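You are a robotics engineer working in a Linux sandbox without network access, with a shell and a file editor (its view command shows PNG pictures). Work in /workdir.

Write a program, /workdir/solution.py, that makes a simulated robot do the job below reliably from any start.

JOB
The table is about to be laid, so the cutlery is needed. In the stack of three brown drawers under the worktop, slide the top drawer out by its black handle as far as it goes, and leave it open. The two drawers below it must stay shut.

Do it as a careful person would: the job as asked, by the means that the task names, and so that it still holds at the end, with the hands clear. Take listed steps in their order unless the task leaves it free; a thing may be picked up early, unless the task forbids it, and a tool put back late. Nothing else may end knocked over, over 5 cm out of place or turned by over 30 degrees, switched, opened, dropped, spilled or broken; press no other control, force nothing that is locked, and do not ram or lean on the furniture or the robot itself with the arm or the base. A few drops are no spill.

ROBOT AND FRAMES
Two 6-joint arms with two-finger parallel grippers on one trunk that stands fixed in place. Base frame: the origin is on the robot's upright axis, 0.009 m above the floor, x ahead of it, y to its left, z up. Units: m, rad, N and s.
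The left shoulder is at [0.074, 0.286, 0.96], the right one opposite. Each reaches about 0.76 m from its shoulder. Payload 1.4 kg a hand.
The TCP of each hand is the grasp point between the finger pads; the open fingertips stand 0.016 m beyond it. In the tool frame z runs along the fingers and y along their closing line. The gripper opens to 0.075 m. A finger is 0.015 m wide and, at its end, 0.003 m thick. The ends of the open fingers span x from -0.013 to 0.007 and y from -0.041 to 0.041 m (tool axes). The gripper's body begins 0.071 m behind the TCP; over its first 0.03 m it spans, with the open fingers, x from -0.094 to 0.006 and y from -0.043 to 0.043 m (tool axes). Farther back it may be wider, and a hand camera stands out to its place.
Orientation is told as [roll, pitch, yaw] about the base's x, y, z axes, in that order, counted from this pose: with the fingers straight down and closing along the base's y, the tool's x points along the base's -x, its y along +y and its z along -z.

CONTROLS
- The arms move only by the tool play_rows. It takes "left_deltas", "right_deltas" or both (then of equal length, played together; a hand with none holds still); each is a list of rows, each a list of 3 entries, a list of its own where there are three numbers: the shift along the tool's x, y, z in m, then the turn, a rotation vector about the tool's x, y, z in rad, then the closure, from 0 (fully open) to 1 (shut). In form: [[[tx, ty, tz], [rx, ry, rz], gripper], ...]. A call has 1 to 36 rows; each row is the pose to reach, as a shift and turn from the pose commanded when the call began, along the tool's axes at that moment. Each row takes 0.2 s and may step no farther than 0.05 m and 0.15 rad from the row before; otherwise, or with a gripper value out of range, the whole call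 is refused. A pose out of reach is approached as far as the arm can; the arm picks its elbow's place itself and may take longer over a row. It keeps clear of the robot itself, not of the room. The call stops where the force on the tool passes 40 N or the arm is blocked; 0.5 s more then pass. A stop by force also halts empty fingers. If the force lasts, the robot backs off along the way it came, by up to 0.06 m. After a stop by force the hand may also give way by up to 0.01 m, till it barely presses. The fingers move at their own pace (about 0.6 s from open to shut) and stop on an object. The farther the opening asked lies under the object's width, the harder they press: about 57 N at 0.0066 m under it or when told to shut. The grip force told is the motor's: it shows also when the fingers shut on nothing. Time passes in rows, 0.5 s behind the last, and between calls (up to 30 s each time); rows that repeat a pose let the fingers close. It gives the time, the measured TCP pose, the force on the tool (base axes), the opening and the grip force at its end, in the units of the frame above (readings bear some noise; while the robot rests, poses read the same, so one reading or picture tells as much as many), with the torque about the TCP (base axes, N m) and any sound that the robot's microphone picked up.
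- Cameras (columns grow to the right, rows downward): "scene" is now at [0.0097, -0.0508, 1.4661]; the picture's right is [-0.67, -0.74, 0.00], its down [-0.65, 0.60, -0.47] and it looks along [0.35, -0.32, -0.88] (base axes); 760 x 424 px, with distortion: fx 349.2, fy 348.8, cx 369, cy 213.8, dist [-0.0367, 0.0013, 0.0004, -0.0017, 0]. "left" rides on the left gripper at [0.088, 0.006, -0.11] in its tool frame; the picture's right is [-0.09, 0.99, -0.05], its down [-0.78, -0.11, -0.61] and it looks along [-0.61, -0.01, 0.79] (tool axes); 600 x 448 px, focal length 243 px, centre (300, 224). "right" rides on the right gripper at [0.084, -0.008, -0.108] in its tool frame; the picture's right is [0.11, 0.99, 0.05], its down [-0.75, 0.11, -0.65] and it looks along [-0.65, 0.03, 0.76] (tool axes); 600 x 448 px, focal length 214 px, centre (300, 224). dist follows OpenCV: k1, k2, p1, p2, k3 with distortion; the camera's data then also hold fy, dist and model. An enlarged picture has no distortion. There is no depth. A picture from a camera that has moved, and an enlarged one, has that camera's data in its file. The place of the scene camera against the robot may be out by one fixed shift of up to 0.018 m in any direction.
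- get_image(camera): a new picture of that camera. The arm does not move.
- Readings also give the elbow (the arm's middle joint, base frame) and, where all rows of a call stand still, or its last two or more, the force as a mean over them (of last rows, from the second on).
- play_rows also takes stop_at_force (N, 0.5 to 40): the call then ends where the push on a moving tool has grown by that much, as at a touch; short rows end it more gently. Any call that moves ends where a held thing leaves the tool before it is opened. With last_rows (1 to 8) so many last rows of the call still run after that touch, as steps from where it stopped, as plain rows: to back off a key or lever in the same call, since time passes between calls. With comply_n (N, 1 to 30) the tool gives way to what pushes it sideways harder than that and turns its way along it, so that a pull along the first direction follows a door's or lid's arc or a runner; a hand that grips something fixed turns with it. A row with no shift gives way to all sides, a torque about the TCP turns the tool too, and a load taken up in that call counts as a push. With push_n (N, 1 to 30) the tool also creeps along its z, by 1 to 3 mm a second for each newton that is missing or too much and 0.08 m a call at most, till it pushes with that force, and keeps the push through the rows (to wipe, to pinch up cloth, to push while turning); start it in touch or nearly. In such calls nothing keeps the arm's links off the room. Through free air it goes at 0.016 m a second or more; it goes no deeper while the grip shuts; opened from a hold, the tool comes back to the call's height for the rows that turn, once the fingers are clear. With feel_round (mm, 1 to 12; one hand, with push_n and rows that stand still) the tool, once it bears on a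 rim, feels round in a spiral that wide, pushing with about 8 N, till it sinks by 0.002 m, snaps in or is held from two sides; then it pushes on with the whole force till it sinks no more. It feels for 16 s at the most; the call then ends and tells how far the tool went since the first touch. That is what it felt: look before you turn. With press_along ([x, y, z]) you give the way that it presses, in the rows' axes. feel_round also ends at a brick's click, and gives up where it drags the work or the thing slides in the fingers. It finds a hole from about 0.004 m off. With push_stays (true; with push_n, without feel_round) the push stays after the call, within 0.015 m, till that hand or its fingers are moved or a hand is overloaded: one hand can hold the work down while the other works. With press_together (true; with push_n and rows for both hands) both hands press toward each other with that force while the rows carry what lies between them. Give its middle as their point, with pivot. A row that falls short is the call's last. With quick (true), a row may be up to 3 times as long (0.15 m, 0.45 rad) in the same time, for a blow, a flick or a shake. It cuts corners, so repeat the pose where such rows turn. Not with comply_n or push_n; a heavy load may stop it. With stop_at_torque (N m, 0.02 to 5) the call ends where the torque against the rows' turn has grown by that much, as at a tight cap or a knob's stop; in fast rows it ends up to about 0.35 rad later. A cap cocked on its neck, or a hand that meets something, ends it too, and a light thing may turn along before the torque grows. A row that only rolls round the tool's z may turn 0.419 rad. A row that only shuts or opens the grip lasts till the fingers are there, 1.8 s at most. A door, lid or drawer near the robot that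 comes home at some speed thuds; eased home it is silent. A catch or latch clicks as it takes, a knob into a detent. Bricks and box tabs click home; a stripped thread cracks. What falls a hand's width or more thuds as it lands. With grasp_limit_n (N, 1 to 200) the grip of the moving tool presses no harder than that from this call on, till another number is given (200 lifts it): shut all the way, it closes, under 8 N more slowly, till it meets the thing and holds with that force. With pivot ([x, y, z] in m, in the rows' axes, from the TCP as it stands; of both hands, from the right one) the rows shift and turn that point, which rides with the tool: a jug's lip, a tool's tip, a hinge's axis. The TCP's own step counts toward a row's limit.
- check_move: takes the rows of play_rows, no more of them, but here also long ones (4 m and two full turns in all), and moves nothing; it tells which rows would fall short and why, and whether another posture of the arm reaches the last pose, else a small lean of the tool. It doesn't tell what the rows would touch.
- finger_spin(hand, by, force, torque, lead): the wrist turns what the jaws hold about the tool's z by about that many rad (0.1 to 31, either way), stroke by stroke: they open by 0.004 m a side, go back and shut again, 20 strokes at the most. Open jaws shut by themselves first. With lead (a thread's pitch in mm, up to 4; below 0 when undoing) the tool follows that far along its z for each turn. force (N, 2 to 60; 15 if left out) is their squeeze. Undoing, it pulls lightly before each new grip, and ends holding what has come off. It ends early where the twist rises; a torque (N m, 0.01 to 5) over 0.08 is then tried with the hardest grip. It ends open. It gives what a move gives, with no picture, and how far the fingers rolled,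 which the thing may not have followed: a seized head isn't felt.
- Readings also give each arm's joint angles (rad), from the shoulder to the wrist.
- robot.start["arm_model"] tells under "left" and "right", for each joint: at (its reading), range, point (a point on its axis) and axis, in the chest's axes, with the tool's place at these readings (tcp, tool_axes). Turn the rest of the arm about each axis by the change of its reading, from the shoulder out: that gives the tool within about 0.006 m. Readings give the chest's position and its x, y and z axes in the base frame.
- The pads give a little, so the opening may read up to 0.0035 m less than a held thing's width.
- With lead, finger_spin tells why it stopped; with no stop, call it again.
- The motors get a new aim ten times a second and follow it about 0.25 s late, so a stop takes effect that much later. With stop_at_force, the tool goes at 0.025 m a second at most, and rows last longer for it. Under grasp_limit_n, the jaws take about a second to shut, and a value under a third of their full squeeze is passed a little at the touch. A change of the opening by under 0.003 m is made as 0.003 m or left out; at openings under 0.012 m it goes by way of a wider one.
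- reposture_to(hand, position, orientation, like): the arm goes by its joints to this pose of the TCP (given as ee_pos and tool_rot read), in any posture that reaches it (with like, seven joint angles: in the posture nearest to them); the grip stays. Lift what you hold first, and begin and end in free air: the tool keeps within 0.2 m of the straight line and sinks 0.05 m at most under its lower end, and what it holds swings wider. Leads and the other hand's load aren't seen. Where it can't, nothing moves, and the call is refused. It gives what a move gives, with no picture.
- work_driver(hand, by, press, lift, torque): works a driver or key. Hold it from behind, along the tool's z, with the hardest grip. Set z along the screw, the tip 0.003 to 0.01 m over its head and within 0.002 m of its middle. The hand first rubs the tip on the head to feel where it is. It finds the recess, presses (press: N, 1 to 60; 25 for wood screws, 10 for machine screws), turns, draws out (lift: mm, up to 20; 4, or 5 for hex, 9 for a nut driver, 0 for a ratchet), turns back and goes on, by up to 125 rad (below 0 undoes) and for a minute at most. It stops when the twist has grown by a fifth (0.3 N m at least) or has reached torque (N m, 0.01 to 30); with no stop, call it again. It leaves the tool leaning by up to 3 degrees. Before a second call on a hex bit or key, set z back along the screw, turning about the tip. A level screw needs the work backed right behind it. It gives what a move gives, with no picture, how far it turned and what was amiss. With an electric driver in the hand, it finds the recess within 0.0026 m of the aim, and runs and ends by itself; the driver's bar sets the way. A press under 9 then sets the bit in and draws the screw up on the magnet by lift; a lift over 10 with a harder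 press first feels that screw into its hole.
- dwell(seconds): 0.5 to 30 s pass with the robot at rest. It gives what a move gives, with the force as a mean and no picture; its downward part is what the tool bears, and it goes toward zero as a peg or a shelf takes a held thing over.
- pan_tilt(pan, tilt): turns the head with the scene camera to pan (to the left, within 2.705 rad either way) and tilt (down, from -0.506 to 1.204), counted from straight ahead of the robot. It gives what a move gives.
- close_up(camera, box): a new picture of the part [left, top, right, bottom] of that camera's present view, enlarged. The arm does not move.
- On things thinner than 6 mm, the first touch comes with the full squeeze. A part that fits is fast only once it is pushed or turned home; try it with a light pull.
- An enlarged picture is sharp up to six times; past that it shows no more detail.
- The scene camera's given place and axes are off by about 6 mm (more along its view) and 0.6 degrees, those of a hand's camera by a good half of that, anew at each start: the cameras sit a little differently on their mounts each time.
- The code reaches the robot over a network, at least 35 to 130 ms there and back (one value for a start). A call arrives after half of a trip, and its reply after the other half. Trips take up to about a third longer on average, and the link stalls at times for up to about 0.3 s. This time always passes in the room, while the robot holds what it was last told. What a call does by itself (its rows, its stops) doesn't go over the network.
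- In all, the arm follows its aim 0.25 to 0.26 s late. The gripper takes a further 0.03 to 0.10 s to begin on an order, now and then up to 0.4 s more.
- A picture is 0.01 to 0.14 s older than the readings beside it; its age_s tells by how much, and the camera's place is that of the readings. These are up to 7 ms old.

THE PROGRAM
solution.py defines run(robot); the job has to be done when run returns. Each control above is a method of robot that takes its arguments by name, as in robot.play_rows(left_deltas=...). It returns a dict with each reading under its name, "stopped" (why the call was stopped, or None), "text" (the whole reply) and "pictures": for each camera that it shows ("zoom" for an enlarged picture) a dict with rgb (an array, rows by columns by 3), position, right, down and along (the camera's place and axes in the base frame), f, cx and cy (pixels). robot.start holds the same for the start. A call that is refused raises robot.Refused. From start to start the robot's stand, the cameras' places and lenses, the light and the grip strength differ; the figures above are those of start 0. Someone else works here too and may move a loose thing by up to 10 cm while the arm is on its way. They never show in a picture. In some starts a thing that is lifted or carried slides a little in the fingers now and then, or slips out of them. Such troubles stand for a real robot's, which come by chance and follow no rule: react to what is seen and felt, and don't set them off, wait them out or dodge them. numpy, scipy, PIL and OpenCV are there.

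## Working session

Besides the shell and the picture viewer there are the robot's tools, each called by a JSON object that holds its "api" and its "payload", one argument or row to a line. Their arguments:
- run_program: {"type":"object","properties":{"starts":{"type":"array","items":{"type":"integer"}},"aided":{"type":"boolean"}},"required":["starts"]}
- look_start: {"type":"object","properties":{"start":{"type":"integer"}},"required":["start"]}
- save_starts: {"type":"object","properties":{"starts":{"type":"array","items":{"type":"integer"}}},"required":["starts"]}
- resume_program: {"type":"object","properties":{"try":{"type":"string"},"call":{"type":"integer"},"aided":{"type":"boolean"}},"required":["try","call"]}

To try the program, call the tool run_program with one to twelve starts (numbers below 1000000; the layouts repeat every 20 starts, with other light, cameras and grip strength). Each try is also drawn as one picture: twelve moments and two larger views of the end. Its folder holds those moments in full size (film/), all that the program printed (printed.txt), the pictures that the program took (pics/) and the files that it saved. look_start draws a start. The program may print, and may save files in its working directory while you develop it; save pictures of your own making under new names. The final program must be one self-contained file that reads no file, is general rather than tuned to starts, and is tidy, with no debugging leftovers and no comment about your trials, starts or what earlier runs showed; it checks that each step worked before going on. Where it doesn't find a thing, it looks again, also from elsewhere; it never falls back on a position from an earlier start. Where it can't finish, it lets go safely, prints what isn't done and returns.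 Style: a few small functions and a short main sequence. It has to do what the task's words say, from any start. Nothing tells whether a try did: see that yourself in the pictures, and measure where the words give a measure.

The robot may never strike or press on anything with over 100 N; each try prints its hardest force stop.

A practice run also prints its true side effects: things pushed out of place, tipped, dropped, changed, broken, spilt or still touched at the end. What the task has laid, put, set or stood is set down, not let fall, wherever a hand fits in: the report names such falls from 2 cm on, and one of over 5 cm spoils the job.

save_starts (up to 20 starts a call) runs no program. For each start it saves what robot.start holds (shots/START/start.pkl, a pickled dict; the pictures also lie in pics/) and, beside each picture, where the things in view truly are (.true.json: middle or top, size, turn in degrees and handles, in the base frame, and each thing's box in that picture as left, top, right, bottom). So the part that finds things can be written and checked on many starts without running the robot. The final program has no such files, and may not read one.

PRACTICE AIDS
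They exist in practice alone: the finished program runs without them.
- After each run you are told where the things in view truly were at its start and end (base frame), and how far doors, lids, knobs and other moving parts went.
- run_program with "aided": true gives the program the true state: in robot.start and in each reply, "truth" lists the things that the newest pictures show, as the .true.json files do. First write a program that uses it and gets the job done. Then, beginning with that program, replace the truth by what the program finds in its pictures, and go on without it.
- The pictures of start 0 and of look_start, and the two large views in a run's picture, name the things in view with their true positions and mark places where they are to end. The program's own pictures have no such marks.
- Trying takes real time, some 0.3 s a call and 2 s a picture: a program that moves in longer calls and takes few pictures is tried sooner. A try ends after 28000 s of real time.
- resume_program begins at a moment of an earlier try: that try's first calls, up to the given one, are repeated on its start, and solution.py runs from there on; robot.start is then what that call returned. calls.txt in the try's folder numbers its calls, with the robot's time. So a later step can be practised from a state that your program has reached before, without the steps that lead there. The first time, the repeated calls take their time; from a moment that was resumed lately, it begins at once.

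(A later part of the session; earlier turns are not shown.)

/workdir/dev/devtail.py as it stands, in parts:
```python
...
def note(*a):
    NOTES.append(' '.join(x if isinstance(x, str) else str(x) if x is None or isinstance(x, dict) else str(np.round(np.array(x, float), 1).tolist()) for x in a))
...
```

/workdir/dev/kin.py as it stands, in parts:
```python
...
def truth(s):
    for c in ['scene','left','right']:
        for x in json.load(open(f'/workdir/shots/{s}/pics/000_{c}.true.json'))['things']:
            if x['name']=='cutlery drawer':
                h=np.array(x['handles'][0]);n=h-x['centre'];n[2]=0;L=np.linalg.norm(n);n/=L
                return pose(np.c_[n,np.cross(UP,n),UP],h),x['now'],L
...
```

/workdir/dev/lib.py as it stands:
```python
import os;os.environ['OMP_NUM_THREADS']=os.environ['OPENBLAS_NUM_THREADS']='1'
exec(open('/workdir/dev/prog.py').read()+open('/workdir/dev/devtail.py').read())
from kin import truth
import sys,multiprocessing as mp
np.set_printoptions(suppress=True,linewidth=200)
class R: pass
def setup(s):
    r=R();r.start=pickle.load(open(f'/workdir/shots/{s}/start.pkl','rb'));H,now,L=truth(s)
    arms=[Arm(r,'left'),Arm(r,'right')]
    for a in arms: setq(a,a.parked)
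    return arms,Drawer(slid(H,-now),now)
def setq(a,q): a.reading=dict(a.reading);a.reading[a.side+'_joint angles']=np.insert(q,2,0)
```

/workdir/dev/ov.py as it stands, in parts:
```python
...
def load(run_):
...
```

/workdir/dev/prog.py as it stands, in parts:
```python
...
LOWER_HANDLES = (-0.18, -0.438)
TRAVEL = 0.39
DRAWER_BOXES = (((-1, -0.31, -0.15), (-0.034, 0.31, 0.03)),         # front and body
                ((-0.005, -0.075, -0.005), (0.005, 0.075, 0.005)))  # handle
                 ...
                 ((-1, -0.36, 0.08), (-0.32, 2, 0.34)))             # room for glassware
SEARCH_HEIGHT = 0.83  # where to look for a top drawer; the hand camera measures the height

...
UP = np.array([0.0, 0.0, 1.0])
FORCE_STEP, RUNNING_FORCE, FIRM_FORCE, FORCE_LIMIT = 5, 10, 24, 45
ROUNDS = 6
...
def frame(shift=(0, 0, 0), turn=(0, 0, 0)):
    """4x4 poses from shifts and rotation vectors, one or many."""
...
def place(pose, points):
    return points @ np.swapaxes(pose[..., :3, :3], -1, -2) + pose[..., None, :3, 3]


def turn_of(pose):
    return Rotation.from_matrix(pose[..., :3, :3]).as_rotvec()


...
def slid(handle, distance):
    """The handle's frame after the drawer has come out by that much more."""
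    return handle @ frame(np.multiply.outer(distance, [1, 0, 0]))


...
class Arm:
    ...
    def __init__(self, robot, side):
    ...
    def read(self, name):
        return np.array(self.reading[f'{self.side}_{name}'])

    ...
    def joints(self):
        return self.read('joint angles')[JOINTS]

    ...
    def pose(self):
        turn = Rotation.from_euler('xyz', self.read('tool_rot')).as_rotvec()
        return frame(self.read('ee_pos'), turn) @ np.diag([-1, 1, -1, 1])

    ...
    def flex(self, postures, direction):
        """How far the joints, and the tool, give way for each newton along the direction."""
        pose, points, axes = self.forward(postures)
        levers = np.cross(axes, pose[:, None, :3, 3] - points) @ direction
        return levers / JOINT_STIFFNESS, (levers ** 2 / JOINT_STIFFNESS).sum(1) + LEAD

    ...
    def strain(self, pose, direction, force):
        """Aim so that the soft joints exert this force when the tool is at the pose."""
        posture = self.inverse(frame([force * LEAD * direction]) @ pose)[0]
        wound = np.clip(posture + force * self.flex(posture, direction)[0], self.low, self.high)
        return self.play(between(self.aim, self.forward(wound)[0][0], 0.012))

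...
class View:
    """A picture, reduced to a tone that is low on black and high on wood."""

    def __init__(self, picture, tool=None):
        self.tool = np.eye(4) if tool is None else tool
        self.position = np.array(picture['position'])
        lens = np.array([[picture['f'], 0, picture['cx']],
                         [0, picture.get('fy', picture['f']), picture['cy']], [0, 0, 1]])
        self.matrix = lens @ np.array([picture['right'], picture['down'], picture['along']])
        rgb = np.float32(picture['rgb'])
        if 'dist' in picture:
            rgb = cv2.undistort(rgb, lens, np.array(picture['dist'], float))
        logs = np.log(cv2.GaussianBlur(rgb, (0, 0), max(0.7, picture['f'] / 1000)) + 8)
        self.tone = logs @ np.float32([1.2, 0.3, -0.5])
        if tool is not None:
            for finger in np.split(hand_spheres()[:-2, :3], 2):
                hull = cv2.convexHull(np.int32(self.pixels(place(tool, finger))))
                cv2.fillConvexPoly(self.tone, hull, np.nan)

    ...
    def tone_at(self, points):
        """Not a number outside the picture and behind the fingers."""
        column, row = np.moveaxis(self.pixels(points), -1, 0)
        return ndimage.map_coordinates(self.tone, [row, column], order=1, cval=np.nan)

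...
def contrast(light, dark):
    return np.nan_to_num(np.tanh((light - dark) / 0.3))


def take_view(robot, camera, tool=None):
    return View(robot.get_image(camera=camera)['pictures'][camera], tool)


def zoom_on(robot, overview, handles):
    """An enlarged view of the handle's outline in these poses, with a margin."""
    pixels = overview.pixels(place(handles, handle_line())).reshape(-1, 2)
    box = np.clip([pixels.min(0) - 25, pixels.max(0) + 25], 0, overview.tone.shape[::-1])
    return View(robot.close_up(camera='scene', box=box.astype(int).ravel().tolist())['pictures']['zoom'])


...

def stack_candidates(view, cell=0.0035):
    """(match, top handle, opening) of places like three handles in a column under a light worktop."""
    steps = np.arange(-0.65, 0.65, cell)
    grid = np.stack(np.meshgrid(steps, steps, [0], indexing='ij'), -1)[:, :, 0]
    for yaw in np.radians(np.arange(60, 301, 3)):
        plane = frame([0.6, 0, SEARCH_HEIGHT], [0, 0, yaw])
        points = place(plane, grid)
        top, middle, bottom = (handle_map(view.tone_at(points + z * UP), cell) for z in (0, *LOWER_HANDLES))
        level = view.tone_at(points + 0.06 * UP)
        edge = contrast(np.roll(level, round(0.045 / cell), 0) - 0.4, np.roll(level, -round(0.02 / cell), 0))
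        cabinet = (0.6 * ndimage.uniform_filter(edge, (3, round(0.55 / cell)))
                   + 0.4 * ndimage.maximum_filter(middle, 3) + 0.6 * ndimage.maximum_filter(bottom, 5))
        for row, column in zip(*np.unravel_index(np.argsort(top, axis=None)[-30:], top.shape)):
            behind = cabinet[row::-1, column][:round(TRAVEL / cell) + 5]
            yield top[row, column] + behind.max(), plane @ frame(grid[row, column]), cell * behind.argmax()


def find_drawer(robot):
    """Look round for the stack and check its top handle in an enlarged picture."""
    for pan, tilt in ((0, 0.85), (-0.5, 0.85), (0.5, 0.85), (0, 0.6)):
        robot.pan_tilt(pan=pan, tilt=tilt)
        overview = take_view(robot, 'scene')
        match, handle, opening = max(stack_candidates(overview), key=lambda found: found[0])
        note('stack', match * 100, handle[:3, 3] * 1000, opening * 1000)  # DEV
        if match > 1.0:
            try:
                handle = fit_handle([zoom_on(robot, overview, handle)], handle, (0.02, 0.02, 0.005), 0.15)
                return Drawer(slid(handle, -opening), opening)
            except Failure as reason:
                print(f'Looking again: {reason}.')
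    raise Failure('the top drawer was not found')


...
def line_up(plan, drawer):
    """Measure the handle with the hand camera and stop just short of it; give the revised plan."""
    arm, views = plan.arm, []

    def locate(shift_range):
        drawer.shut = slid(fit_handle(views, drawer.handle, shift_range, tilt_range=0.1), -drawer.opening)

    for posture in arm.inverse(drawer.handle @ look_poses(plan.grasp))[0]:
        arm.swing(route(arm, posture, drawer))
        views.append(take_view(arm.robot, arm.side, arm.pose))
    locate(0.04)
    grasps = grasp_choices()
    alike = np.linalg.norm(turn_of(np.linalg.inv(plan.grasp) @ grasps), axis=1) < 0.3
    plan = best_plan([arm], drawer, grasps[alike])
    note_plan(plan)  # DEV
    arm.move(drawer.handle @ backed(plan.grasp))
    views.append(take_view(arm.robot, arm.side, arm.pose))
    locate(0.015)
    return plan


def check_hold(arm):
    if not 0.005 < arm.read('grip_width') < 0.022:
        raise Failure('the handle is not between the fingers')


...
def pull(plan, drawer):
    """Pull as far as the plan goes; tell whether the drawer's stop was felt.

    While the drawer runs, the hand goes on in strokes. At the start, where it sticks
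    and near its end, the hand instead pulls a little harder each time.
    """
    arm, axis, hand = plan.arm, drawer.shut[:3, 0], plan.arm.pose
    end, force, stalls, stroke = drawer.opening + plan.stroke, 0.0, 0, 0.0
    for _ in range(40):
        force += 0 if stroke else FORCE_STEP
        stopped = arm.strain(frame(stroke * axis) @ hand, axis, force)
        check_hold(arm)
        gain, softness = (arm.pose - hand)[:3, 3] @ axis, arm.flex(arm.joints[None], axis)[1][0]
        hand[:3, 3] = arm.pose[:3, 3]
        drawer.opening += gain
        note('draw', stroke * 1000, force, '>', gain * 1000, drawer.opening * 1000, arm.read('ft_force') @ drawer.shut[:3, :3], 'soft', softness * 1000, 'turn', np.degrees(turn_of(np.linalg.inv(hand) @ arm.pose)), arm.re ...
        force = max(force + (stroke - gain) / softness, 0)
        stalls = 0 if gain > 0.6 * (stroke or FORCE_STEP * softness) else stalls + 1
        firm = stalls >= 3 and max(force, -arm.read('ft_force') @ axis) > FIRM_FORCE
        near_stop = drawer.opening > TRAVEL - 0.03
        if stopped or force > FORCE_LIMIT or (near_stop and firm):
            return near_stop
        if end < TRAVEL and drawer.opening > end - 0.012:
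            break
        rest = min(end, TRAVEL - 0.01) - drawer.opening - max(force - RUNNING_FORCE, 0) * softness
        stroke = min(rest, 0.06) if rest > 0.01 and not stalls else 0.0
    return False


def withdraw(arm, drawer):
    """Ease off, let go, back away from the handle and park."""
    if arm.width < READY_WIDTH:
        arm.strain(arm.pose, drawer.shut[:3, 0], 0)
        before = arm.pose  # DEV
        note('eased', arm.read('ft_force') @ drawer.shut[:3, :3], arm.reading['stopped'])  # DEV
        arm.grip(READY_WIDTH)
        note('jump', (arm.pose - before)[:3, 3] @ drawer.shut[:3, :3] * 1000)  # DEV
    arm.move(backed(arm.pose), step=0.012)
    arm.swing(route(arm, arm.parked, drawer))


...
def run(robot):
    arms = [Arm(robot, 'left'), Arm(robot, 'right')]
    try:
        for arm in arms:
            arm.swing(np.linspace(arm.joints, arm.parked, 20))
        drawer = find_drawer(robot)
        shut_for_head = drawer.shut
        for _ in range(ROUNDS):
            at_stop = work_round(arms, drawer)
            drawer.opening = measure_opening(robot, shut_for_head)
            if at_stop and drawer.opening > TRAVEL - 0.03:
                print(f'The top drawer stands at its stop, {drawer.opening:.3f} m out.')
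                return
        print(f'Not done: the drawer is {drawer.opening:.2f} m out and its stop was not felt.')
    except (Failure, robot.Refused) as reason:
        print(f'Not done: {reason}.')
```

```bash
cd /workdir/dev; python3 - <<'E'
s=open('prog.py').read()
def swap(a,b,new):
    global s
    i=s.index(a);j=s.index(b,i);s=s[:i]+new+s[j:]
s=s.replace('"""A picture, reduced to a tone that is low on black and high on wood."""','"""A picture, reduced to one tone by weights on the logarithms of its colours."""')
s=s.replace("def __init__(self, picture, tool=None):","def __init__(self, picture, tool=None, weights=WOOD_TONE):")
s=s.replace("logs @ np.float32([1.2, 0.3, -0.5])","logs @ np.float32(weights)")
s=s.replace("SEARCH_HEIGHT =","WOOD_TONE = (1.2, 0.3, -0.5)  # tells wood from the black handles\nPALE_TONE = (0, 0, 1)  # tells the worktop from wood\nSEARCH_HEIGHT =")
swap("def take_view","def zoom_on",'''def picture_of(robot, camera):
    return robot.get_image(camera=camera)['pictures'][camera]


''')
s=s.replace("def stack_candidates(view, cell=0.0035):","def stack_candidates(picture, cell=0.0035):")
s=s.replace("    steps = np.arange(-0.65","    view, pale = View(picture), View(picture, weights=PALE_TONE)\n    steps = np.arange(-0.65")
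swap("        level = view.tone_at","        cabinet = (",'''        level = pale.tone_at(points + 0.045 * UP)
        edge = contrast(np.roll(level, round(0.038 / cell), 0) - 0.4, level)
''')
s=s.replace("""        overview = take_view(robot, 'scene')
        match, handle, opening = max(stack_candidates(overview),""","""        picture = picture_of(robot, 'scene')
        match, handle, opening = max(stack_candidates(picture),""")
s=s.replace("zoom_on(robot, overview, handle)]","zoom_on(robot, View(picture), handle)]")
s=s.replace("take_view(robot, 'scene')","View(picture_of(robot, 'scene'))")
s=s.replace("take_view(arm.robot, arm.side, arm.pose)","View(picture_of(arm.robot, arm.side), arm.pose)")
open('prog.py','w').write(s)
E
cat > tstack.py <<'E'
from lib import *
import glob
def one(p):
    if 'runs' in p:
        s=int(p.split('start')[1]);pic=next(r for n,k,r in pickle.load(open(p+'/log.pkl','rb')) if n=='get_image')['pictures']['scene']
    else: s=int(p);pic=pickle.load(open(f'/workdir/shots/{s}/start.pkl','rb'))['pictures']['scene']
    H,now,L=truth(s%20)
    F=sorted(stack_candidates(pic),key=lambda f:-f[0]);sc,h,d=F[0]
    e=np.linalg.inv(H)@h
    other=next(f[0] for f in F if np.linalg.norm((f[1]-h)[:3,3])>.04)
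    return '%2d %.2f/%.2f e%s y%.0f o%.0f'%(s,sc,other,(e[:2,3]*1000).round().astype(int),np.degrees(turn_of(e)[2]),1000*(d-now))
L=[]
for a in sys.argv[1:]: L+=[str(i) for i in range(40)] if a=='shots' else sorted(glob.glob(f'/workdir/runs/{a}*'))
print(' | '.join(mp.Pool(2).map(one,L)))
E
python3 - <<'E'
from lib import *
for s in range(40):
    a,d=setup(s);c=place(slid(d.shut,.39),np.array([[-.035,.30,.03],[-.035,-.30,.03]]));c=c[c[:,0].argmin()]
    if c[0]<.24:print(s,c.round(3),end='; ')
E
python3 tstack.py 006 007 009; python3 tstack.py shots
```

```text
0 [ 0.226 -0.198  0.851]; 1 [ 0.183 -0.085  0.853]; 3 [ 0.214 -0.052  0.852]; 4 [0.231 0.106 0.851]; 5 [ 0.193 -0.074  0.859]; 7 [ 0.201 -0.061  0.86 ]; 8 [0.21  0.012 0.852]; 10 [ 0.213 -0.081  0.862]; 11 [ 0.205 -0.092  0.862]; 14 [ 0.2   -0.037  0.862]; 15 [ 0.166 -0.015  0.865]; 20 [ 0.226 -0.198  0.851]; 21 [ 0.183 -0.085  0.853]; 23 [ 0.214 -0.052  0.852]; 24 [0.231 0.106 0.851]; 25 [ 0.193 -0.074  0.859]; 27 [ 0.201 -0.061  0.86 ]; 28 [0.21  0.012 0.852]; 30 [ 0.214 -0.08   0.862]; 31 [ 0.205 -0.092  0.862]; 34 [ 0.2   -0.037  0.862]; 35 [ 0.166 -0.015  0.865];  0 1.83/1.25 e[-15   5] y0 o-6 | 12 2.32/1.24 e[-6  9] y-1 o7 | 13 1.96/0.98 e[-6 14] y-1 o8 |  1 2.01/1.26 e[22 -2] y-0 o7 | 10 2.32/1.05 e[-5  1] y-1 o4 | 12 2.32/1.18 e[-9 13] y2 o4 |  6 2.45/1.19 e[-8 18] y0 o0 |  1 2.04/1.29 e[22  2] y-0 o7 | 14 2.17/1.35 e[-14  -1] y-1 o4 | 15 2.16/1.34 e[-11 -14] y2 o4 | 17 1.97/1.04 e[ 2 15] y-0 o0 |  2 1.90/1.20 e[ 5 14] y0 o4 |  9 1.93/1.25 e[-11  -4] y1 o1
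 0 1.66/1.04 e[-18   5] y0 o-3 |  1 2.09/1.21 e[22  2] y-0 o7 |  2 1.95/1.16 e[ 6 14] y-3 o4 |  3 1.95/1.08 e[13 -7] y1 o-1 |  4 1.99/1.55 e[ 2 -1] y2 o5 |  5 1.86/1.18 e[-6 -6] y-1 o12 |  6 2.46/1.18 e[-8 18] y0 o4 |  7 1.09/1.02 e[-67 265] y6 o9 |  8 0.92/0.68 e[-54 647] y6 o-41 |  9 1.94/1.22 e[-11   0] y1 o1 | 10 2.31/1.14 e[-2 -3] y-1 o7 | 11 1.99/1.31 e[-8  8] y0 o-1 | 12 1.14/1.06 e[ 15 371] y2 o32 | 13 1.89/1.07 e[-6 10] y-1 o8 | 14 0.95/0.93 e[208 636] y8 o402 | 15 1.01/1.01 e[ -6 403] y2 o119 | 16 2.07/1.29 e[-16   4] y-1 o7 | 17 1.96/1.17 e[-2 22] y-0 o0 | 18 2.05/1.24 e[10  7] y0 o6 | 19 1.96/1.23 e[-9 -2] y-3 o3 | 20 1.76/1.35 e[6 5] y0 o14 | 21 1.14/1.07 e[249 255] y3 o332 | 22 2.15/1.27 e[-13 -14] y0 o1 | 23 2.07/1.17 e[-6  2] y-2 o3 | 24 1.76/1.34 e[  5 -12] y2 o2 | 25 2.01/1.24 e[-17   5] y-1 o9 | 26 2.47/1.21 e[ -7 -10] y0 o0 | 27 2.16/1.30 e[-22  -3] y0 o5 | 28 1.94/1.16 e[7 3] y0 o-3 | 29 1.93/1.14 e[ 1 -6] y-2 o8 | 30 2.29/1.14 e[-19  11] y-1 o4 | 31 1.25/1.12 e[203 430] y3 o251 | 32 2.50/1.28 e[11 -5] y-1 o4 | 33 1.91/1.01 e[-3 -7] y-1 o1 | 34 1.81/1.19 e[ 6 -1] y2 o7 | 35 1.06/0.98 e[220 247] y-4 o228 | 36 2.11/1.28 e[-2  7] y-1 o10 | 37 2.03/1.18 e[-5 -3] y-0 o4 | 38 2.06/1.25 e[-14   4] y0 o6 | 39 2.12/1.22 e[-1 16] y-3 o7
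```

```bash
cd /workdir/dev; python3 - <<'E'
s=open('prog.py').read()
def swap(a,b,new):
    global s
    i=s.index(a);j=s.index(b,i);s=s[:i]+new+s[j:]
s=s.replace("if match > 1.0:","if match > 1.45:")
s=s.replace("FORCE_STEP, RUNNING_FORCE, FIRM_FORCE, FORCE_LIMIT = 5, 10, 24, 45","FORCE_STEP, RUNNING_FORCE, STOP_FORCE, FORCE_LIMIT = 5, 10, 12, 45")
swap("    arm, axis, hand = plan.arm","def withdraw",'''    arm, axis, hand = plan.arm, drawer.shut[:3, 0], plan.arm.pose
    end = drawer.opening + plan.stroke
    force, stroke, stalls, running_load = 0.0, 0.0, 0, RUNNING_FORCE
    for _ in range(40):
        force += 0 if stroke else FORCE_STEP
        stopped = arm.strain(frame(stroke * axis) @ hand, axis, force)
        check_hold(arm)
        gain, softness = (arm.pose - hand)[:3, 3] @ axis, arm.flex(arm.joints[None], axis)[1][0]
        hand[:3, 3] = arm.pose[:3, 3]
        drawer.opening += gain
        note('draw', stroke * 1000, force, '>', gain * 1000, drawer.opening * 1000, arm.read('ft_force') @ drawer.shut[:3, :3], 'soft', softness * 1000, 'turn', np.degrees(turn_of(np.linalg.inv(hand) @ arm.pose)), arm.read('grip_width') * 1000, stopped)  # DEV
        force = max(force + (stroke - gain) / softness, 0)
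        load = max(force, -arm.read('ft_force') @ axis)
        if gain > 0.6 * (stroke or FORCE_STEP * softness):
            stalls, running_load = 0, max(force, RUNNING_FORCE)
        else:
            stalls += 1
        firm = running_load + STOP_FORCE if drawer.opening > NEARLY_OUT else FORCE_LIMIT
        if stopped or (stalls >= 2 and load > firm):
            return drawer.opening > TRAVEL / 2
        if end < TRAVEL and drawer.opening > end - 0.012:
            break
        rest = min(end, NEARLY_OUT) - drawer.opening - max(force - RUNNING_FORCE, 0) * softness
        stroke = min(rest, 0.06) if rest > 0.01 and not stalls else 0.0
    return False


''')
s=s.replace("TRAVEL = 0.39\n","TRAVEL, NEARLY_OUT = 0.39, 0.355\n")
s=s.replace("drawer.opening > TRAVEL - 0.03:","drawer.opening > NEARLY_OUT:")
open('prog.py','w').write(s)
E
cd ..; cat dev/prog.py dev/devtail.py > solution.py
```

```text
(no output)
```

{"api": "run_program", "payload": {
  "starts": [35,37,20,23,24,25,27,28,31,32,38,39]
}}

```text
start 35: the program ran to its end; ended at 191 s after 60 calls; force stops 4, the hardest at 49 N; side effects: drawer top was not taken as far as it goes; picture: runs/010_start35/film.png
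truly, at the start (base frame, m): cutlery drawer middle [0.796, -0.208, 0.747], slid to 0.0 (shut 0.0, open 0.39); sink stopper middle [0.437, -0.376, 0.929], turned 95.0 degrees; cereal bowl middle [0.65, -0.142, 0.949], turned 176.0 degrees
truly, at the end (base frame, m): cutlery drawer middle [0.796, -0.208, 0.747], slid to 0.0 (shut 0.0, open 0.39); sink stopper middle [0.437, -0.376, 0.929], turned 95.0 degrees; drying rack link middle [0.392, -0.689, 0.919], turned to -0.0 degrees (shut 0.0, open 85.0); drying rack link middle [0.418, -0.662, 0.919], turned to -0.0 degrees (shut 0.0, open 85.0); drying rack link middle [0.366, -0.716, 0.919], turned to 0.0 degrees (shut 0.0, open 85.0); drying rack link middle [0.444, -0.635, 0.919], turned to -0.0 degrees (shut 0.0, open 85.0); drying rack link middle [0.34, -0.743, 0.919], turned to 0.0 degrees (shut 0.0, open 85.0); drying rack link middle [0.471, -0.608, 0.919], turned to -0.0 degrees (shut 0.0, open 85.0); drying rack link middle [0.314, -0.77, 0.919], turned to -0.0 degrees (shut 0.0, open 85.0); drying rack link middle [0.497, -0.581, 0.919], turned to -0.0 degrees (shut 0.0, open 85.0); roll-up drying rack middle [0.287, -0.797, 0.919], turned 136.0 degrees; drying rack link middle [0.523, -0.554, 0.919], turned to 0.0 degrees (shut 0.0, open 85.0); drying rack link middle [0.261, -0.824, 0.919], turned to -0.0 degrees (shut 0.0, open 85.0); sponge middle [0.551, -0.483, 0.931]; drying rack link middle [0.235, -0.851, 0.919], turned to 0.0 degrees (shut 0.0, open 85.0); drying rack link middle [0.209, -0.878, 0.919], turned to 0.0 degrees (shut 0.0, open 85.0)
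truly, parts that move: cutlery drawer slides from 0 (shut) to 390 (open) mm: 0 at the start, 0 to 0 on the way, 0 at the end; drying rack link turns from 0 (shut) to 85 (open) degrees: -0 at the start, -0 to -0 on the way, -0 at the end; drying rack link turns from 0 (shut) to 85 (open) degrees: -0 at the start, -0 to -0 on the way, -0 at the end; drying rack link turns from 0 (shut) to 85 (open) degrees: 0 at the start, 0 to 0 on the way, 0 at the end; drying rack link turns from 0 (shut) to 85 (open) degrees: -0 at the start, -0 to -0 on the way, -0 at the end; drying rack link turns from 0 (shut) to 85 (open) degrees: 0 at the start, 0 to 0 on the way, 0 at the end; drying rack link turns from 0 (shut) to 85 (open) degrees: -0 at the start, -0 to -0 on the way, -0 at the end; drying rack link turns from 0 (shut) to 85 (open) degrees: -0 at the start, -0 to -0 on the way, -0 at the end
Starting over: the left arm met something on its way.
Starting over: the left arm met something on its way.
Starting over: the left arm met something on its way.
Starting over: the handle is not seen clearly.
Starting over: the left arm met something on its way.
Starting over: the handle is not seen clearly.
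Not done: the drawer is 0.00 m out and its stop was not felt.

start 37: the program ran to its end; ended at 71 s after 34 calls; force stops 0; side effects: none; picture: runs/010_start37/film.png
truly, at the start (base frame, m): cutlery drawer middle [0.67, 0.372, 0.748], slid to 0.0731 (shut 0.0, open 0.39); slice of bread middle [0.39, 0.393, 0.934]; dinner plate middle [0.439, 0.425, 0.928], turned -57.0 degrees; carafe middle [0.382, 0.685, 1.041], turned -100.0 degrees; slice of bread middle [0.487, 0.455, 0.934]; wine glass middle [0.567, 0.604, 1.026], turned -92.0 degrees; fork middle [0.459, 0.355, 0.734], turned 90.0 degrees; fork middle [0.493, 0.349, 0.734], turned 90.0 degrees; water jug middle [0.475, 0.834, 1.021], turned 22.0 degrees; spoon middle [0.555, 0.361, 0.732], turned 90.0 degrees
truly, at the end (base frame, m): cutlery drawer middle [0.67, 0.056, 0.748], slid to 0.39 (shut 0.0, open 0.39); slice of bread middle [0.39, 0.393, 0.934]; dinner plate middle [0.439, 0.425, 0.928], turned -57.0 degrees; carafe middle [0.382, 0.685, 1.041], turned -100.0 degrees; slice of bread middle [0.487, 0.455, 0.934]; wine glass middle [0.567, 0.604, 1.026], turned -92.0 degrees; water jug middle [0.475, 0.834, 1.021], turned 22.0 degrees
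truly, parts that move: cutlery drawer slides from 0 (shut) to 390 (open) mm: 73.1 at the start, 73.1 to 390 on the way, 390 at the end
The top drawer stands at its stop, 0.390 m out.

start 20: the program ran to its end; ended at 77 s after 38 calls; force stops 0; side effects: none; picture: runs/010_start20/film.png
truly, at the start (base frame, m): cutlery drawer middle [0.825, -0.3, 0.732], slid to 0.059 (shut 0.0, open 0.39); sink stopper middle [0.528, -0.536, 0.915], turned 121.0 degrees; dish soap bar middle [0.654, -0.441, 0.921], turned 158.0 degrees; soap dish middle [0.654, -0.441, 0.908], turned 156.0 degrees
truly, at the end (base frame, m): cutlery drawer middle [0.568, -0.09, 0.732], slid to 0.39 (shut 0.0, open 0.39); sink stopper middle [0.528, -0.536, 0.915], turned 121.0 degrees; whisk middle [0.43, -0.287, 0.729], turned -39.0 degrees
truly, parts that move: cutlery drawer slides from 0 (shut) to 390 (open) mm: 59 at the start, 59 to 390 on the way, 390 at the end; drying rack link turns from 0 (shut) to 85 (open) degrees: 0 at the start, 0 to 0 on the way, 0 at the end; drying rack link turns from 0 (shut) to 85 (open) degrees: -0 at the start, -0 to -0 on the way, -0 at the end; drying rack link turns from 0 (shut) to 85 (open) degrees: -0 at the start, -0 to -0 on the way, -0 at the end; drying rack link turns from 0 (shut) to 85 (open) degrees: -0 at the start, -0 to -0 on the way, -0 at the end; drying rack link turns from 0 (shut) to 85 (open) degrees: -0 at the start, -0 to -0 on the way, -0 at the end
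The top drawer stands at its stop, 0.390 m out.

start 23: the program ran to its end; ended at 72 s after 37 calls; force stops 0; side effects: none; picture: runs/010_start23/film.png
truly, at the start (base frame, m): cutlery drawer middle [0.785, -0.29, 0.733], slid to 0.046 (shut 0.0, open 0.39); sink stopper middle [0.455, -0.456, 0.916], turned 91.0 degrees; drying rack link middle [0.437, -0.679, 0.905], turned to -0.0 degrees (shut 0.0, open 85.0); drying rack link middle [0.408, -0.702, 0.905], turned to -0.0 degrees (shut 0.0, open 85.0); drying rack link middle [0.467, -0.655, 0.905], turned to -0.0 degrees (shut 0.0, open 85.0); drying rack link middle [0.378, -0.725, 0.905], turned to -0.0 degrees (shut 0.0, open 85.0); drying rack link middle [0.496, -0.632, 0.905], turned to 0.0 degrees (shut 0.0, open 85.0); drying rack link middle [0.349, -0.748, 0.905], turned to -0.0 degrees (shut 0.0, open 85.0); sponge middle [0.556, -0.542, 0.918]; drying rack link middle [0.319, -0.772, 0.905], turned to 0.0 degrees (shut 0.0, open 85.0); drying rack link middle [0.289, -0.795, 0.905], turned to 0.0 degrees (shut 0.0, open 85.0); dish soap bar middle [0.609, -0.411, 0.922], turned 119.0 degrees; drying rack link middle [0.26, -0.818, 0.905], turned to -0.0 degrees (shut 0.0, open 85.0); soap dish middle [0.609, -0.411, 0.909], turned 117.0 degrees; roll-up drying rack middle [0.23, -0.841, 0.906], turned 128.0 degrees; whisk middle [0.607, -0.453, 0.73], turned -52.0 degrees
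truly, at the end (base frame, m): cutlery drawer middle [0.572, -0.02, 0.733], slid to 0.39 (shut 0.0, open 0.39); sink stopper middle [0.455, -0.456, 0.916], turned 91.0 degrees; drying rack link middle [0.378, -0.725, 0.905], turned to -0.0 degrees (shut 0.0, open 85.0); drying rack link middle [0.408, -0.702, 0.905], turned to -0.0 degrees (shut 0.0, open 85.0); drying rack link middle [0.349, -0.748, 0.905], turned to -0.0 degrees (shut 0.0, open 85.0); drying rack link middle [0.437, -0.679, 0.905], turned to -0.0 degrees (shut 0.0, open 85.0); drying rack link middle [0.319, -0.772, 0.905], turned to 0.0 degrees (shut 0.0, open 85.0); drying rack link middle [0.467, -0.655, 0.905], turned to -0.0 degrees (shut 0.0, open 85.0); drying rack link middle [0.289, -0.795, 0.905], turned to 0.0 degrees (shut 0.0, open 85.0); drying rack link middle [0.496, -0.632, 0.905], turned to 0.0 degrees (shut 0.0, open 85.0); drying rack link middle [0.26, -0.818, 0.905], turned to -0.0 degrees (shut 0.0, open 85.0); sponge middle [0.556, -0.542, 0.918]; roll-up drying rack middle [0.23, -0.841, 0.906], turned 128.0 degrees; drying rack link middle [0.201, -0.865, 0.905], turned to -0.0 degrees (shut 0.0, open 85.0); dish soap bar middle [0.609, -0.411, 0.922], turned 119.0 degrees; soap dish middle [0.609, -0.411, 0.909], turned 117.0 degrees
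truly, parts that move: cutlery drawer slides from 0 (shut) to 390 (open) mm: 46 at the start, 46 to 390 on the way, 390 at the end; drying rack link turns from 0 (shut) to 85 (open) degrees: -0 at the start, -0 to -0 on the way, -0 at the end; drying rack link turns from 0 (shut) to 85 (open) degrees: -0 at the start, -0 to -0 on the way, -0 at the end; drying rack link turns from 0 (shut) to 85 (open) degrees: -0 at the start, -0 to -0 on the way, -0 at the end; drying rack link turns from 0 (shut) to 85 (open) degrees: -0 at the start, -0 to -0 on the way, -0 at the end; drying rack link turns from 0 (shut) to 85 (open) degrees: 0 at the start, 0 to 0 on the way, 0 at the end; drying rack link turns from 0 (shut) to 85 (open) degrees: -0 at the start, -0 to -0 on the way, -0 at the end; drying rack link turns from 0 (shut) to 85 (open) degrees: 0 at the start, 0 to 0 on the way, 0 at the end
The top drawer stands at its stop, 0.390 m out.

start 24: the program ran to its end; ended at 78 s after 39 calls; force stops 0; side effects: none; picture: runs/010_start24/film.png
truly, at the start (base frame, m): cutlery drawer middle [0.787, 0.328, 0.733], slid to 0.0683 (shut 0.0, open 0.39); slice of bread middle [0.565, 0.465, 0.92]; dinner plate middle [0.623, 0.462, 0.914], turned -94.0 degrees; slice of bread middle [0.679, 0.458, 0.92]
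truly, at the end (base frame, m): cutlery drawer middle [0.589, 0.075, 0.733], slid to 0.39 (shut 0.0, open 0.39); slice of bread middle [0.565, 0.465, 0.92]; fork middle [0.389, 0.217, 0.719], turned 52.0 degrees; dinner plate middle [0.623, 0.462, 0.914], turned -94.0 degrees; fork middle [0.412, 0.191, 0.719], turned 52.0 degrees
truly, parts that move: cutlery drawer slides from 0 (shut) to 390 (open) mm: 68.3 at the start, 68.3 to 390 on the way, 390 at the end
The top drawer stands at its stop, 0.390 m out.

start 25: the program ran to its end; ended at 71 s after 36 calls; force stops 0; side effects: none; picture: runs/010_start25/film.png
truly, at the start (base frame, m): cutlery drawer middle [0.782, -0.225, 0.741], slid to 0.0579 (shut 0.0, open 0.39); sink stopper middle [0.468, -0.399, 0.923], turned 111.0 degrees; sponge middle [0.552, -0.483, 0.925]; drying rack link middle [0.5, -0.666, 0.913], turned to -0.0 degrees (shut 0.0, open 85.0); drying rack link middle [0.474, -0.693, 0.913], turned to -0.0 degrees (shut 0.0, open 85.0); drying rack link middle [0.526, -0.639, 0.913], turned to -0.0 degrees (shut 0.0, open 85.0); drying rack link middle [0.448, -0.72, 0.913], turned to -0.0 degrees (shut 0.0, open 85.0); drying rack link middle [0.552, -0.612, 0.913], turned to 0.0 degrees (shut 0.0, open 85.0); drying rack link middle [0.422, -0.747, 0.913], turned to -0.0 degrees (shut 0.0, open 85.0); drying rack link middle [0.396, -0.774, 0.913], turned to 0.0 degrees (shut 0.0, open 85.0); drying rack link middle [0.369, -0.801, 0.913], turned to 0.0 degrees (shut 0.0, open 85.0); dish soap bar middle [0.662, -0.391, 0.929], turned 153.0 degrees; soap dish middle [0.662, -0.391, 0.916], turned 151.0 degrees; drying rack link middle [0.291, -0.883, 0.913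], turned to -0.0 degrees (shut 0.0, open 85.0); whisk middle [0.629, -0.41, 0.738], turned -44.0 degrees
truly, at the end (base frame, m): cutlery drawer middle [0.542, 0.005, 0.741], slid to 0.39 (shut 0.0, open 0.39); sink stopper middle [0.468, -0.399, 0.923], turned 111.0 degrees; drying rack link middle [0.448, -0.72, 0.913], turned to -0.0 degrees (shut 0.0, open 85.0); drying rack link middle [0.474, -0.693, 0.913], turned to -0.0 degrees (shut 0.0, open 85.0); sponge middle [0.552, -0.483, 0.925]; drying rack link middle [0.422, -0.747, 0.913], turned to -0.0 degrees (shut 0.0, open 85.0); drying rack link middle [0.5, -0.666, 0.913], turned to -0.0 degrees (shut 0.0, open 85.0); drying rack link middle [0.396, -0.774, 0.913], turned to 0.0 degrees (shut 0.0, open 85.0); drying rack link middle [0.526, -0.639, 0.913], turned to -0.0 degrees (shut 0.0, open 85.0); drying rack link middle [0.369, -0.801, 0.913], turned to 0.0 degrees (shut 0.0, open 85.0); drying rack link middle [0.552, -0.612, 0.913], turned to 0.0 degrees (shut 0.0, open 85.0); drying rack link middle [0.343, -0.828, 0.913], turned to -0.0 degrees (shut 0.0, open 85.0); roll-up drying rack middle [0.317, -0.856, 0.913], turned 136.0 degrees; drying rack link middle [0.291, -0.883, 0.913], turned to -0.0 degrees (shut 0.0, open 85.0)
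truly, parts that move: cutlery drawer slides from 0 (shut) to 390 (open) mm: 57.9 at the start, 57.9 to 390 on the way, 390 at the end; drying rack link turns from 0 (shut) to 85 (open) degrees: -0 at the start, -0 to -0 on the way, -0 at the end; drying rack link turns from 0 (shut) to 85 (open) degrees: -0 at the start, -0 to -0 on the way, -0 at the end; drying rack link turns from 0 (shut) to 85 (open) degrees: -0 at the start, -0 to -0 on the way, -0 at the end; drying rack link turns from 0 (shut) to 85 (open) degrees: -0 at the start, -0 to -0 on the way, -0 at the end; drying rack link turns from 0 (shut) to 85 (open) degrees: 0 at the start, 0 to 0 on the way, 0 at the end; drying rack link turns from 0 (shut) to 85 (open) degrees: -0 at the start, -0 to -0 on the way, -0 at the end; drying rack link turns from 0 (shut) to 85 (open) degrees: 0 at the start, 0 to 0 on the way, 0 at the end
The top drawer stands at its stop, 0.402 m out.

start 27: the program ran to its end; ended at 73 s after 36 calls; force stops 0; side effects: none; picture: runs/010_start27/film.png
truly, at the start (base frame, m): cutlery drawer middle [0.789, -0.27, 0.742], slid to 0.04 (shut 0.0, open 0.39); sink stopper middle [0.427, -0.441, 0.924], turned 124.0 degrees; sponge middle [0.538, -0.555, 0.927]; drying rack link middle [0.463, -0.675, 0.914], turned to -0.0 degrees (shut 0.0, open 85.0); drying rack link middle [0.435, -0.7, 0.914], turned to -0.0 degrees (shut 0.0, open 85.0); drying rack link middle [0.491, -0.65, 0.914], turned to -0.0 degrees (shut 0.0, open 85.0); drying rack link middle [0.407, -0.725, 0.914], turned to -0.0 degrees (shut 0.0, open 85.0); drying rack link middle [0.519, -0.625, 0.914], turned to 0.0 degrees (shut 0.0, open 85.0); drying rack link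 middle [0.379, -0.75, 0.914], turned to -0.0 degrees (shut 0.0, open 85.0); drying rack link middle [0.351, -0.775, 0.914], turned to 0.0 degrees (shut 0.0, open 85.0); drying rack link middle [0.322, -0.8, 0.914], turned to 0.0 degrees (shut 0.0, open 85.0); dish soap bar middle [0.645, -0.4, 0.93], turned 101.0 degrees; soap dish middle [0.645, -0.4, 0.917], turned 99.0 degrees; whisk middle [0.623, -0.443, 0.739], turned -48.0 degrees
truly, at the end (base frame, m): cutlery drawer middle [0.556, -0.009, 0.742], slid to 0.39 (shut 0.0, open 0.39); sink stopper middle [0.427, -0.441, 0.924], turned 124.0 degrees; drying rack link middle [0.407, -0.725, 0.914], turned to -0.0 degrees (shut 0.0, open 85.0); drying rack link middle [0.435, -0.7, 0.914], turned to -0.0 degrees (shut 0.0, open 85.0); drying rack link middle [0.379, -0.75, 0.914], turned to -0.0 degrees (shut 0.0, open 85.0); drying rack link middle [0.463, -0.675, 0.914], turned to -0.0 degrees (shut 0.0, open 85.0); drying rack link middle [0.351, -0.775, 0.914], turned to 0.0 degrees (shut 0.0, open 85.0); drying rack link middle [0.491, -0.65, 0.914], turned to -0.0 degrees (shut 0.0, open 85.0); sponge middle [0.538, -0.555, 0.927]; drying rack link middle [0.322, -0.8, 0.914], turned to 0.0 degrees (shut 0.0, open 85.0); drying rack link middle [0.519, -0.625, 0.914], turned to 0.0 degrees (shut 0.0, open 85.0); drying rack link middle [0.294, -0.825, 0.914], turned to -0.0 degrees (shut 0.0, open 85.0); roll-up drying rack middle [0.266, -0.85, 0.915], turned 132.0 degrees; whisk middle [0.389, -0.182, 0.739], turned -48.0 degrees
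truly, parts that move: cutlery drawer slides from 0 (shut) to 390 (open) mm: 40 at the start, 40 to 390 on the way, 390 at the end; drying rack link turns from 0 (shut) to 85 (open) degrees: -0 at the start, -0 to -0 on the way, -0 at the end; drying rack link turns from 0 (shut) to 85 (open) degrees: -0 at the start, -0 to -0 on the way, -0 at the end; drying rack link turns from 0 (shut) to 85 (open) degrees: -0 at the start, -0 to -0 on the way, -0 at the end; drying rack link turns from 0 (shut) to 85 (open) degrees: -0 at the start, -0 to -0 on the way, -0 at the end; drying rack link turns from 0 (shut) to 85 (open) degrees: 0 at the start, 0 to 0 on the way, 0 at the end; drying rack link turns from 0 (shut) to 85 (open) degrees: -0 at the start, -0 to -0 on the way, -0 at the end; drying rack link turns from 0 (shut) to 85 (open) degrees: 0 at the start, 0 to 0 on the way, 0 at the end
The top drawer stands at its stop, 0.404 m out.

start 28: the program ran to its end; ended at 71 s after 37 calls; force stops 0; side effects: none; picture: runs/010_start28/film.png
truly, at the start (base frame, m): cutlery drawer middle [0.768, 0.219, 0.734], slid to 0.0729 (shut 0.0, open 0.39); slice of bread middle [0.565, 0.417, 0.921]; dinner plate middle [0.574, 0.359, 0.915], turned -172.0 degrees; slice of bread middle [0.581, 0.303, 0.921]; fork middle [0.571, 0.365, 0.72], turned 51.0 degrees; fork middle [0.594, 0.339, 0.72], turned 51.0 degrees
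truly, at the end (base frame, m): cutlery drawer middle [0.567, -0.026, 0.734], slid to 0.39 (shut 0.0, open 0.39); slice of bread middle [0.565, 0.417, 0.921]; dinner plate middle [0.574, 0.359, 0.915], turned -172.0 degrees; slice of bread middle [0.581, 0.303, 0.921]
truly, parts that move: cutlery drawer slides from 0 (shut) to 390 (open) mm: 72.9 at the start, 72.9 to 390 on the way, 390 at the end
The top drawer stands at its stop, 0.387 m out.

start 31: the program ran to its end; ended at 75 s after 37 calls; force stops 0; side effects: none; picture: runs/010_start31/film.png
truly, at the start (base frame, m): cutlery drawer middle [0.806, -0.234, 0.743], slid to 0.0468 (shut 0.0, open 0.39); sink stopper middle [0.509, -0.415, 0.925], turned 102.0 degrees
truly, at the end (base frame, m): cutlery drawer middle [0.552, -0.003, 0.743], slid to 0.39 (shut 0.0, open 0.39); sink stopper middle [0.509, -0.415, 0.925], turned 102.0 degrees; drying rack link middle [0.478, -0.731, 0.915], turned to -0.0 degrees (shut 0.0, open 85.0); drying rack link middle [0.453, -0.759, 0.915], turned to -0.0 degrees (shut 0.0, open 85.0); drying rack link middle [0.503, -0.703, 0.915], turned to -0.0 degrees (shut 0.0, open 85.0); drying rack link middle [0.427, -0.787, 0.915], turned to 0.0 degrees (shut 0.0, open 85.0); drying rack link middle [0.528, -0.676, 0.915], turned to -0.0 degrees (shut 0.0, open 85.0); sponge middle [0.587, -0.528, 0.928]; drying rack link middle [0.402, -0.815, 0.915], turned to 0.0 degrees (shut 0.0, open 85.0); drying rack link middle [0.554, -0.648, 0.915], turned to -0.0 degrees (shut 0.0, open 85.0); drying rack link middle [0.377, -0.843, 0.915], turned to -0.0 degrees (shut 0.0, open 85.0); drying rack link middle [0.579, -0.62, 0.915], turned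 to 0.0 degrees (shut 0.0, open 85.0); roll-up drying rack middle [0.351, -0.87, 0.916], turned 138.0 degrees
truly, parts that move: cutlery drawer slides from 0 (shut) to 390 (open) mm: 46.8 at the start, 46.8 to 390 on the way, 390 at the end; drying rack link turns from 0 (shut) to 85 (open) degrees: -0 at the start, -0 to -0 on the way, -0 at the end; drying rack link turns from 0 (shut) to 85 (open) degrees: -0 at the start, -0 to -0 on the way, -0 at the end; drying rack link turns from 0 (shut) to 85 (open) degrees: -0 at the start, -0 to -0 on the way, -0 at the end; drying rack link turns from 0 (shut) to 85 (open) degrees: 0 at the start, 0 to 0 on the way, 0 at the end; drying rack link turns from 0 (shut) to 85 (open) degrees: -0 at the start, -0 to -0 on the way, -0 at the end; drying rack link turns from 0 (shut) to 85 (open) degrees: 0 at the start, 0 to 0 on the way, 0 at the end; drying rack link turns from 0 (shut) to 85 (open) degrees: -0 at the start, -0 to -0 on the way, -0 at the end
The top drawer stands at its stop, 0.399 m out.

start 32: the program ran to its end; ended at 79 s after 37 calls; force stops 0; side effects: none; picture: runs/010_start32/film.png
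truly, at the start (base frame, m): cutlery drawer middle [0.699, 0.421, 0.742], slid to 0.0 (shut 0.0, open 0.39); carafe middle [0.412, 0.59, 1.036], turned -138.0 degrees; slice of bread middle [0.405, 0.315, 0.929]; dinner plate middle [0.463, 0.321, 0.923], turned -85.0 degrees; slice of bread middle [0.518, 0.326, 0.929]; wine glass middle [0.555, 0.667, 1.021], turned -109.0 degrees; water jug middle [0.45, 0.793, 1.016], turned 11.0 degrees
truly, at the end (base frame, m): cutlery drawer middle [0.708, 0.031, 0.742], slid to 0.39 (shut 0.0, open 0.39); carafe middle [0.412, 0.59, 1.036], turned -138.0 degrees; slice of bread middle [0.405, 0.315, 0.929]; dinner plate middle [0.463, 0.321, 0.923], turned -85.0 degrees; slice of bread middle [0.518, 0.326, 0.929]; water jug middle [0.45, 0.793, 1.016], turned 11.0 degrees; wine glass middle [0.555, 0.667, 1.021], turned -109.0 degrees
truly, parts that move: cutlery drawer slides from 0 (shut) to 390 (open) mm: 0 at the start, 0 to 390 on the way, 390 at the end; middle drawer slides from 0 (shut) to 390 (open) mm: 0 at the start, 0 to 0 on the way, 0 at the end
The top drawer stands at its stop, 0.394 m out.

start 38: the program ran to its end; ended at 74 s after 36 calls; force stops 0; side effects: none; picture: runs/010_start38/film.png
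truly, at the start (base frame, m): cutlery drawer middle [0.713, 0.393, 0.736], slid to 0.0676 (shut 0.0, open 0.39); slice of bread middle [0.449, 0.433, 0.923]; dinner plate middle [0.504, 0.412, 0.917], turned -111.0 degrees; carafe middle [0.45, 0.716, 1.029], turned -61.0 degrees; slice of bread middle [0.556, 0.391, 0.922]; fork middle [0.502, 0.398, 0.722], turned 84.0 degrees; fork middle [0.535, 0.388, 0.722], turned 84.0 degrees; wine glass middle [0.658, 0.642, 1.014], turned -37.0 degrees; water jug middle [0.503, 0.851, 1.009], turned -28.0 degrees; spoon middle [0.598, 0.393, 0.72], turned 84.0 degrees
truly, at the end (base frame, m): cutlery drawer middle [0.679, 0.072, 0.736], slid to 0.39 (shut 0.0, open 0.39); slice of bread middle [0.449, 0.433, 0.923]; dinner plate middle [0.504, 0.412, 0.917], turned -111.0 degrees; carafe middle [0.45, 0.716, 1.029], turned -61.0 degrees; slice of bread middle [0.556, 0.391, 0.922]
truly, parts that move: cutlery drawer slides from 0 (shut) to 390 (open) mm: 67.6 at the start, 67.1 to 390 on the way, 390 at the end; middle drawer slides from 0 (shut) to 390 (open) mm: 0 at the start, 0 to 0 on the way, 0 at the end
The top drawer stands at its stop, 0.400 m out.

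start 39: the program ran to its end; ended at 73 s after 36 calls; force stops 0; side effects: none; picture: runs/010_start39/film.png
truly, at the start (base frame, m): cutlery drawer middle [0.654, 0.402, 0.741], slid to 0.0318 (shut 0.0, open 0.39); slice of bread middle [0.393, 0.336, 0.928]; dinner plate middle [0.449, 0.351, 0.922], turned -75.0 degrees; carafe middle [0.369, 0.674, 1.034], turned -106.0 degrees; slice of bread middle [0.503, 0.366, 0.928]; wine glass middle [0.491, 0.605, 1.019], turned -120.0 degrees; fork middle [0.443, 0.384, 0.727], turned 90.0 degrees; fork middle [0.477, 0.378, 0.727], turned 90.0 degrees; spoon middle [0.539, 0.39, 0.725], turned 90.0 degrees; cutlery tray middle [0.564, 0.39, 0.731], turned -90.0 degrees; water jug middle [0.396, 0.863, 1.014], turned 30.0 degrees; spoon middle [0.589, 0.384, 0.725], turned 90.0 degrees
truly, at the end (base frame, m): cutlery drawer middle [0.654, 0.044, 0.741], slid to 0.39 (shut 0.0, open 0.39); slice of bread middle [0.393, 0.336, 0.928]; carafe middle [0.369, 0.674, 1.034], turned -106.0 degrees; dinner plate middle [0.449, 0.351, 0.922], turned -75.0 degrees; slice of bread middle [0.503, 0.366, 0.928]; wine glass middle [0.491, 0.605, 1.019], turned -120.0 degrees; water jug middle [0.396, 0.863, 1.014], turned 30.0 degrees
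truly, parts that move: cutlery drawer slides from 0 (shut) to 390 (open) mm: 31.8 at the start, 31.8 to 390 on the way, 390 at the end; middle drawer slides from 0 (shut) to 390 (open) mm: 0 at the start, 0 to 0 on the way, 0 at the end
The top drawer stands at its stop, 0.399 m out.
```

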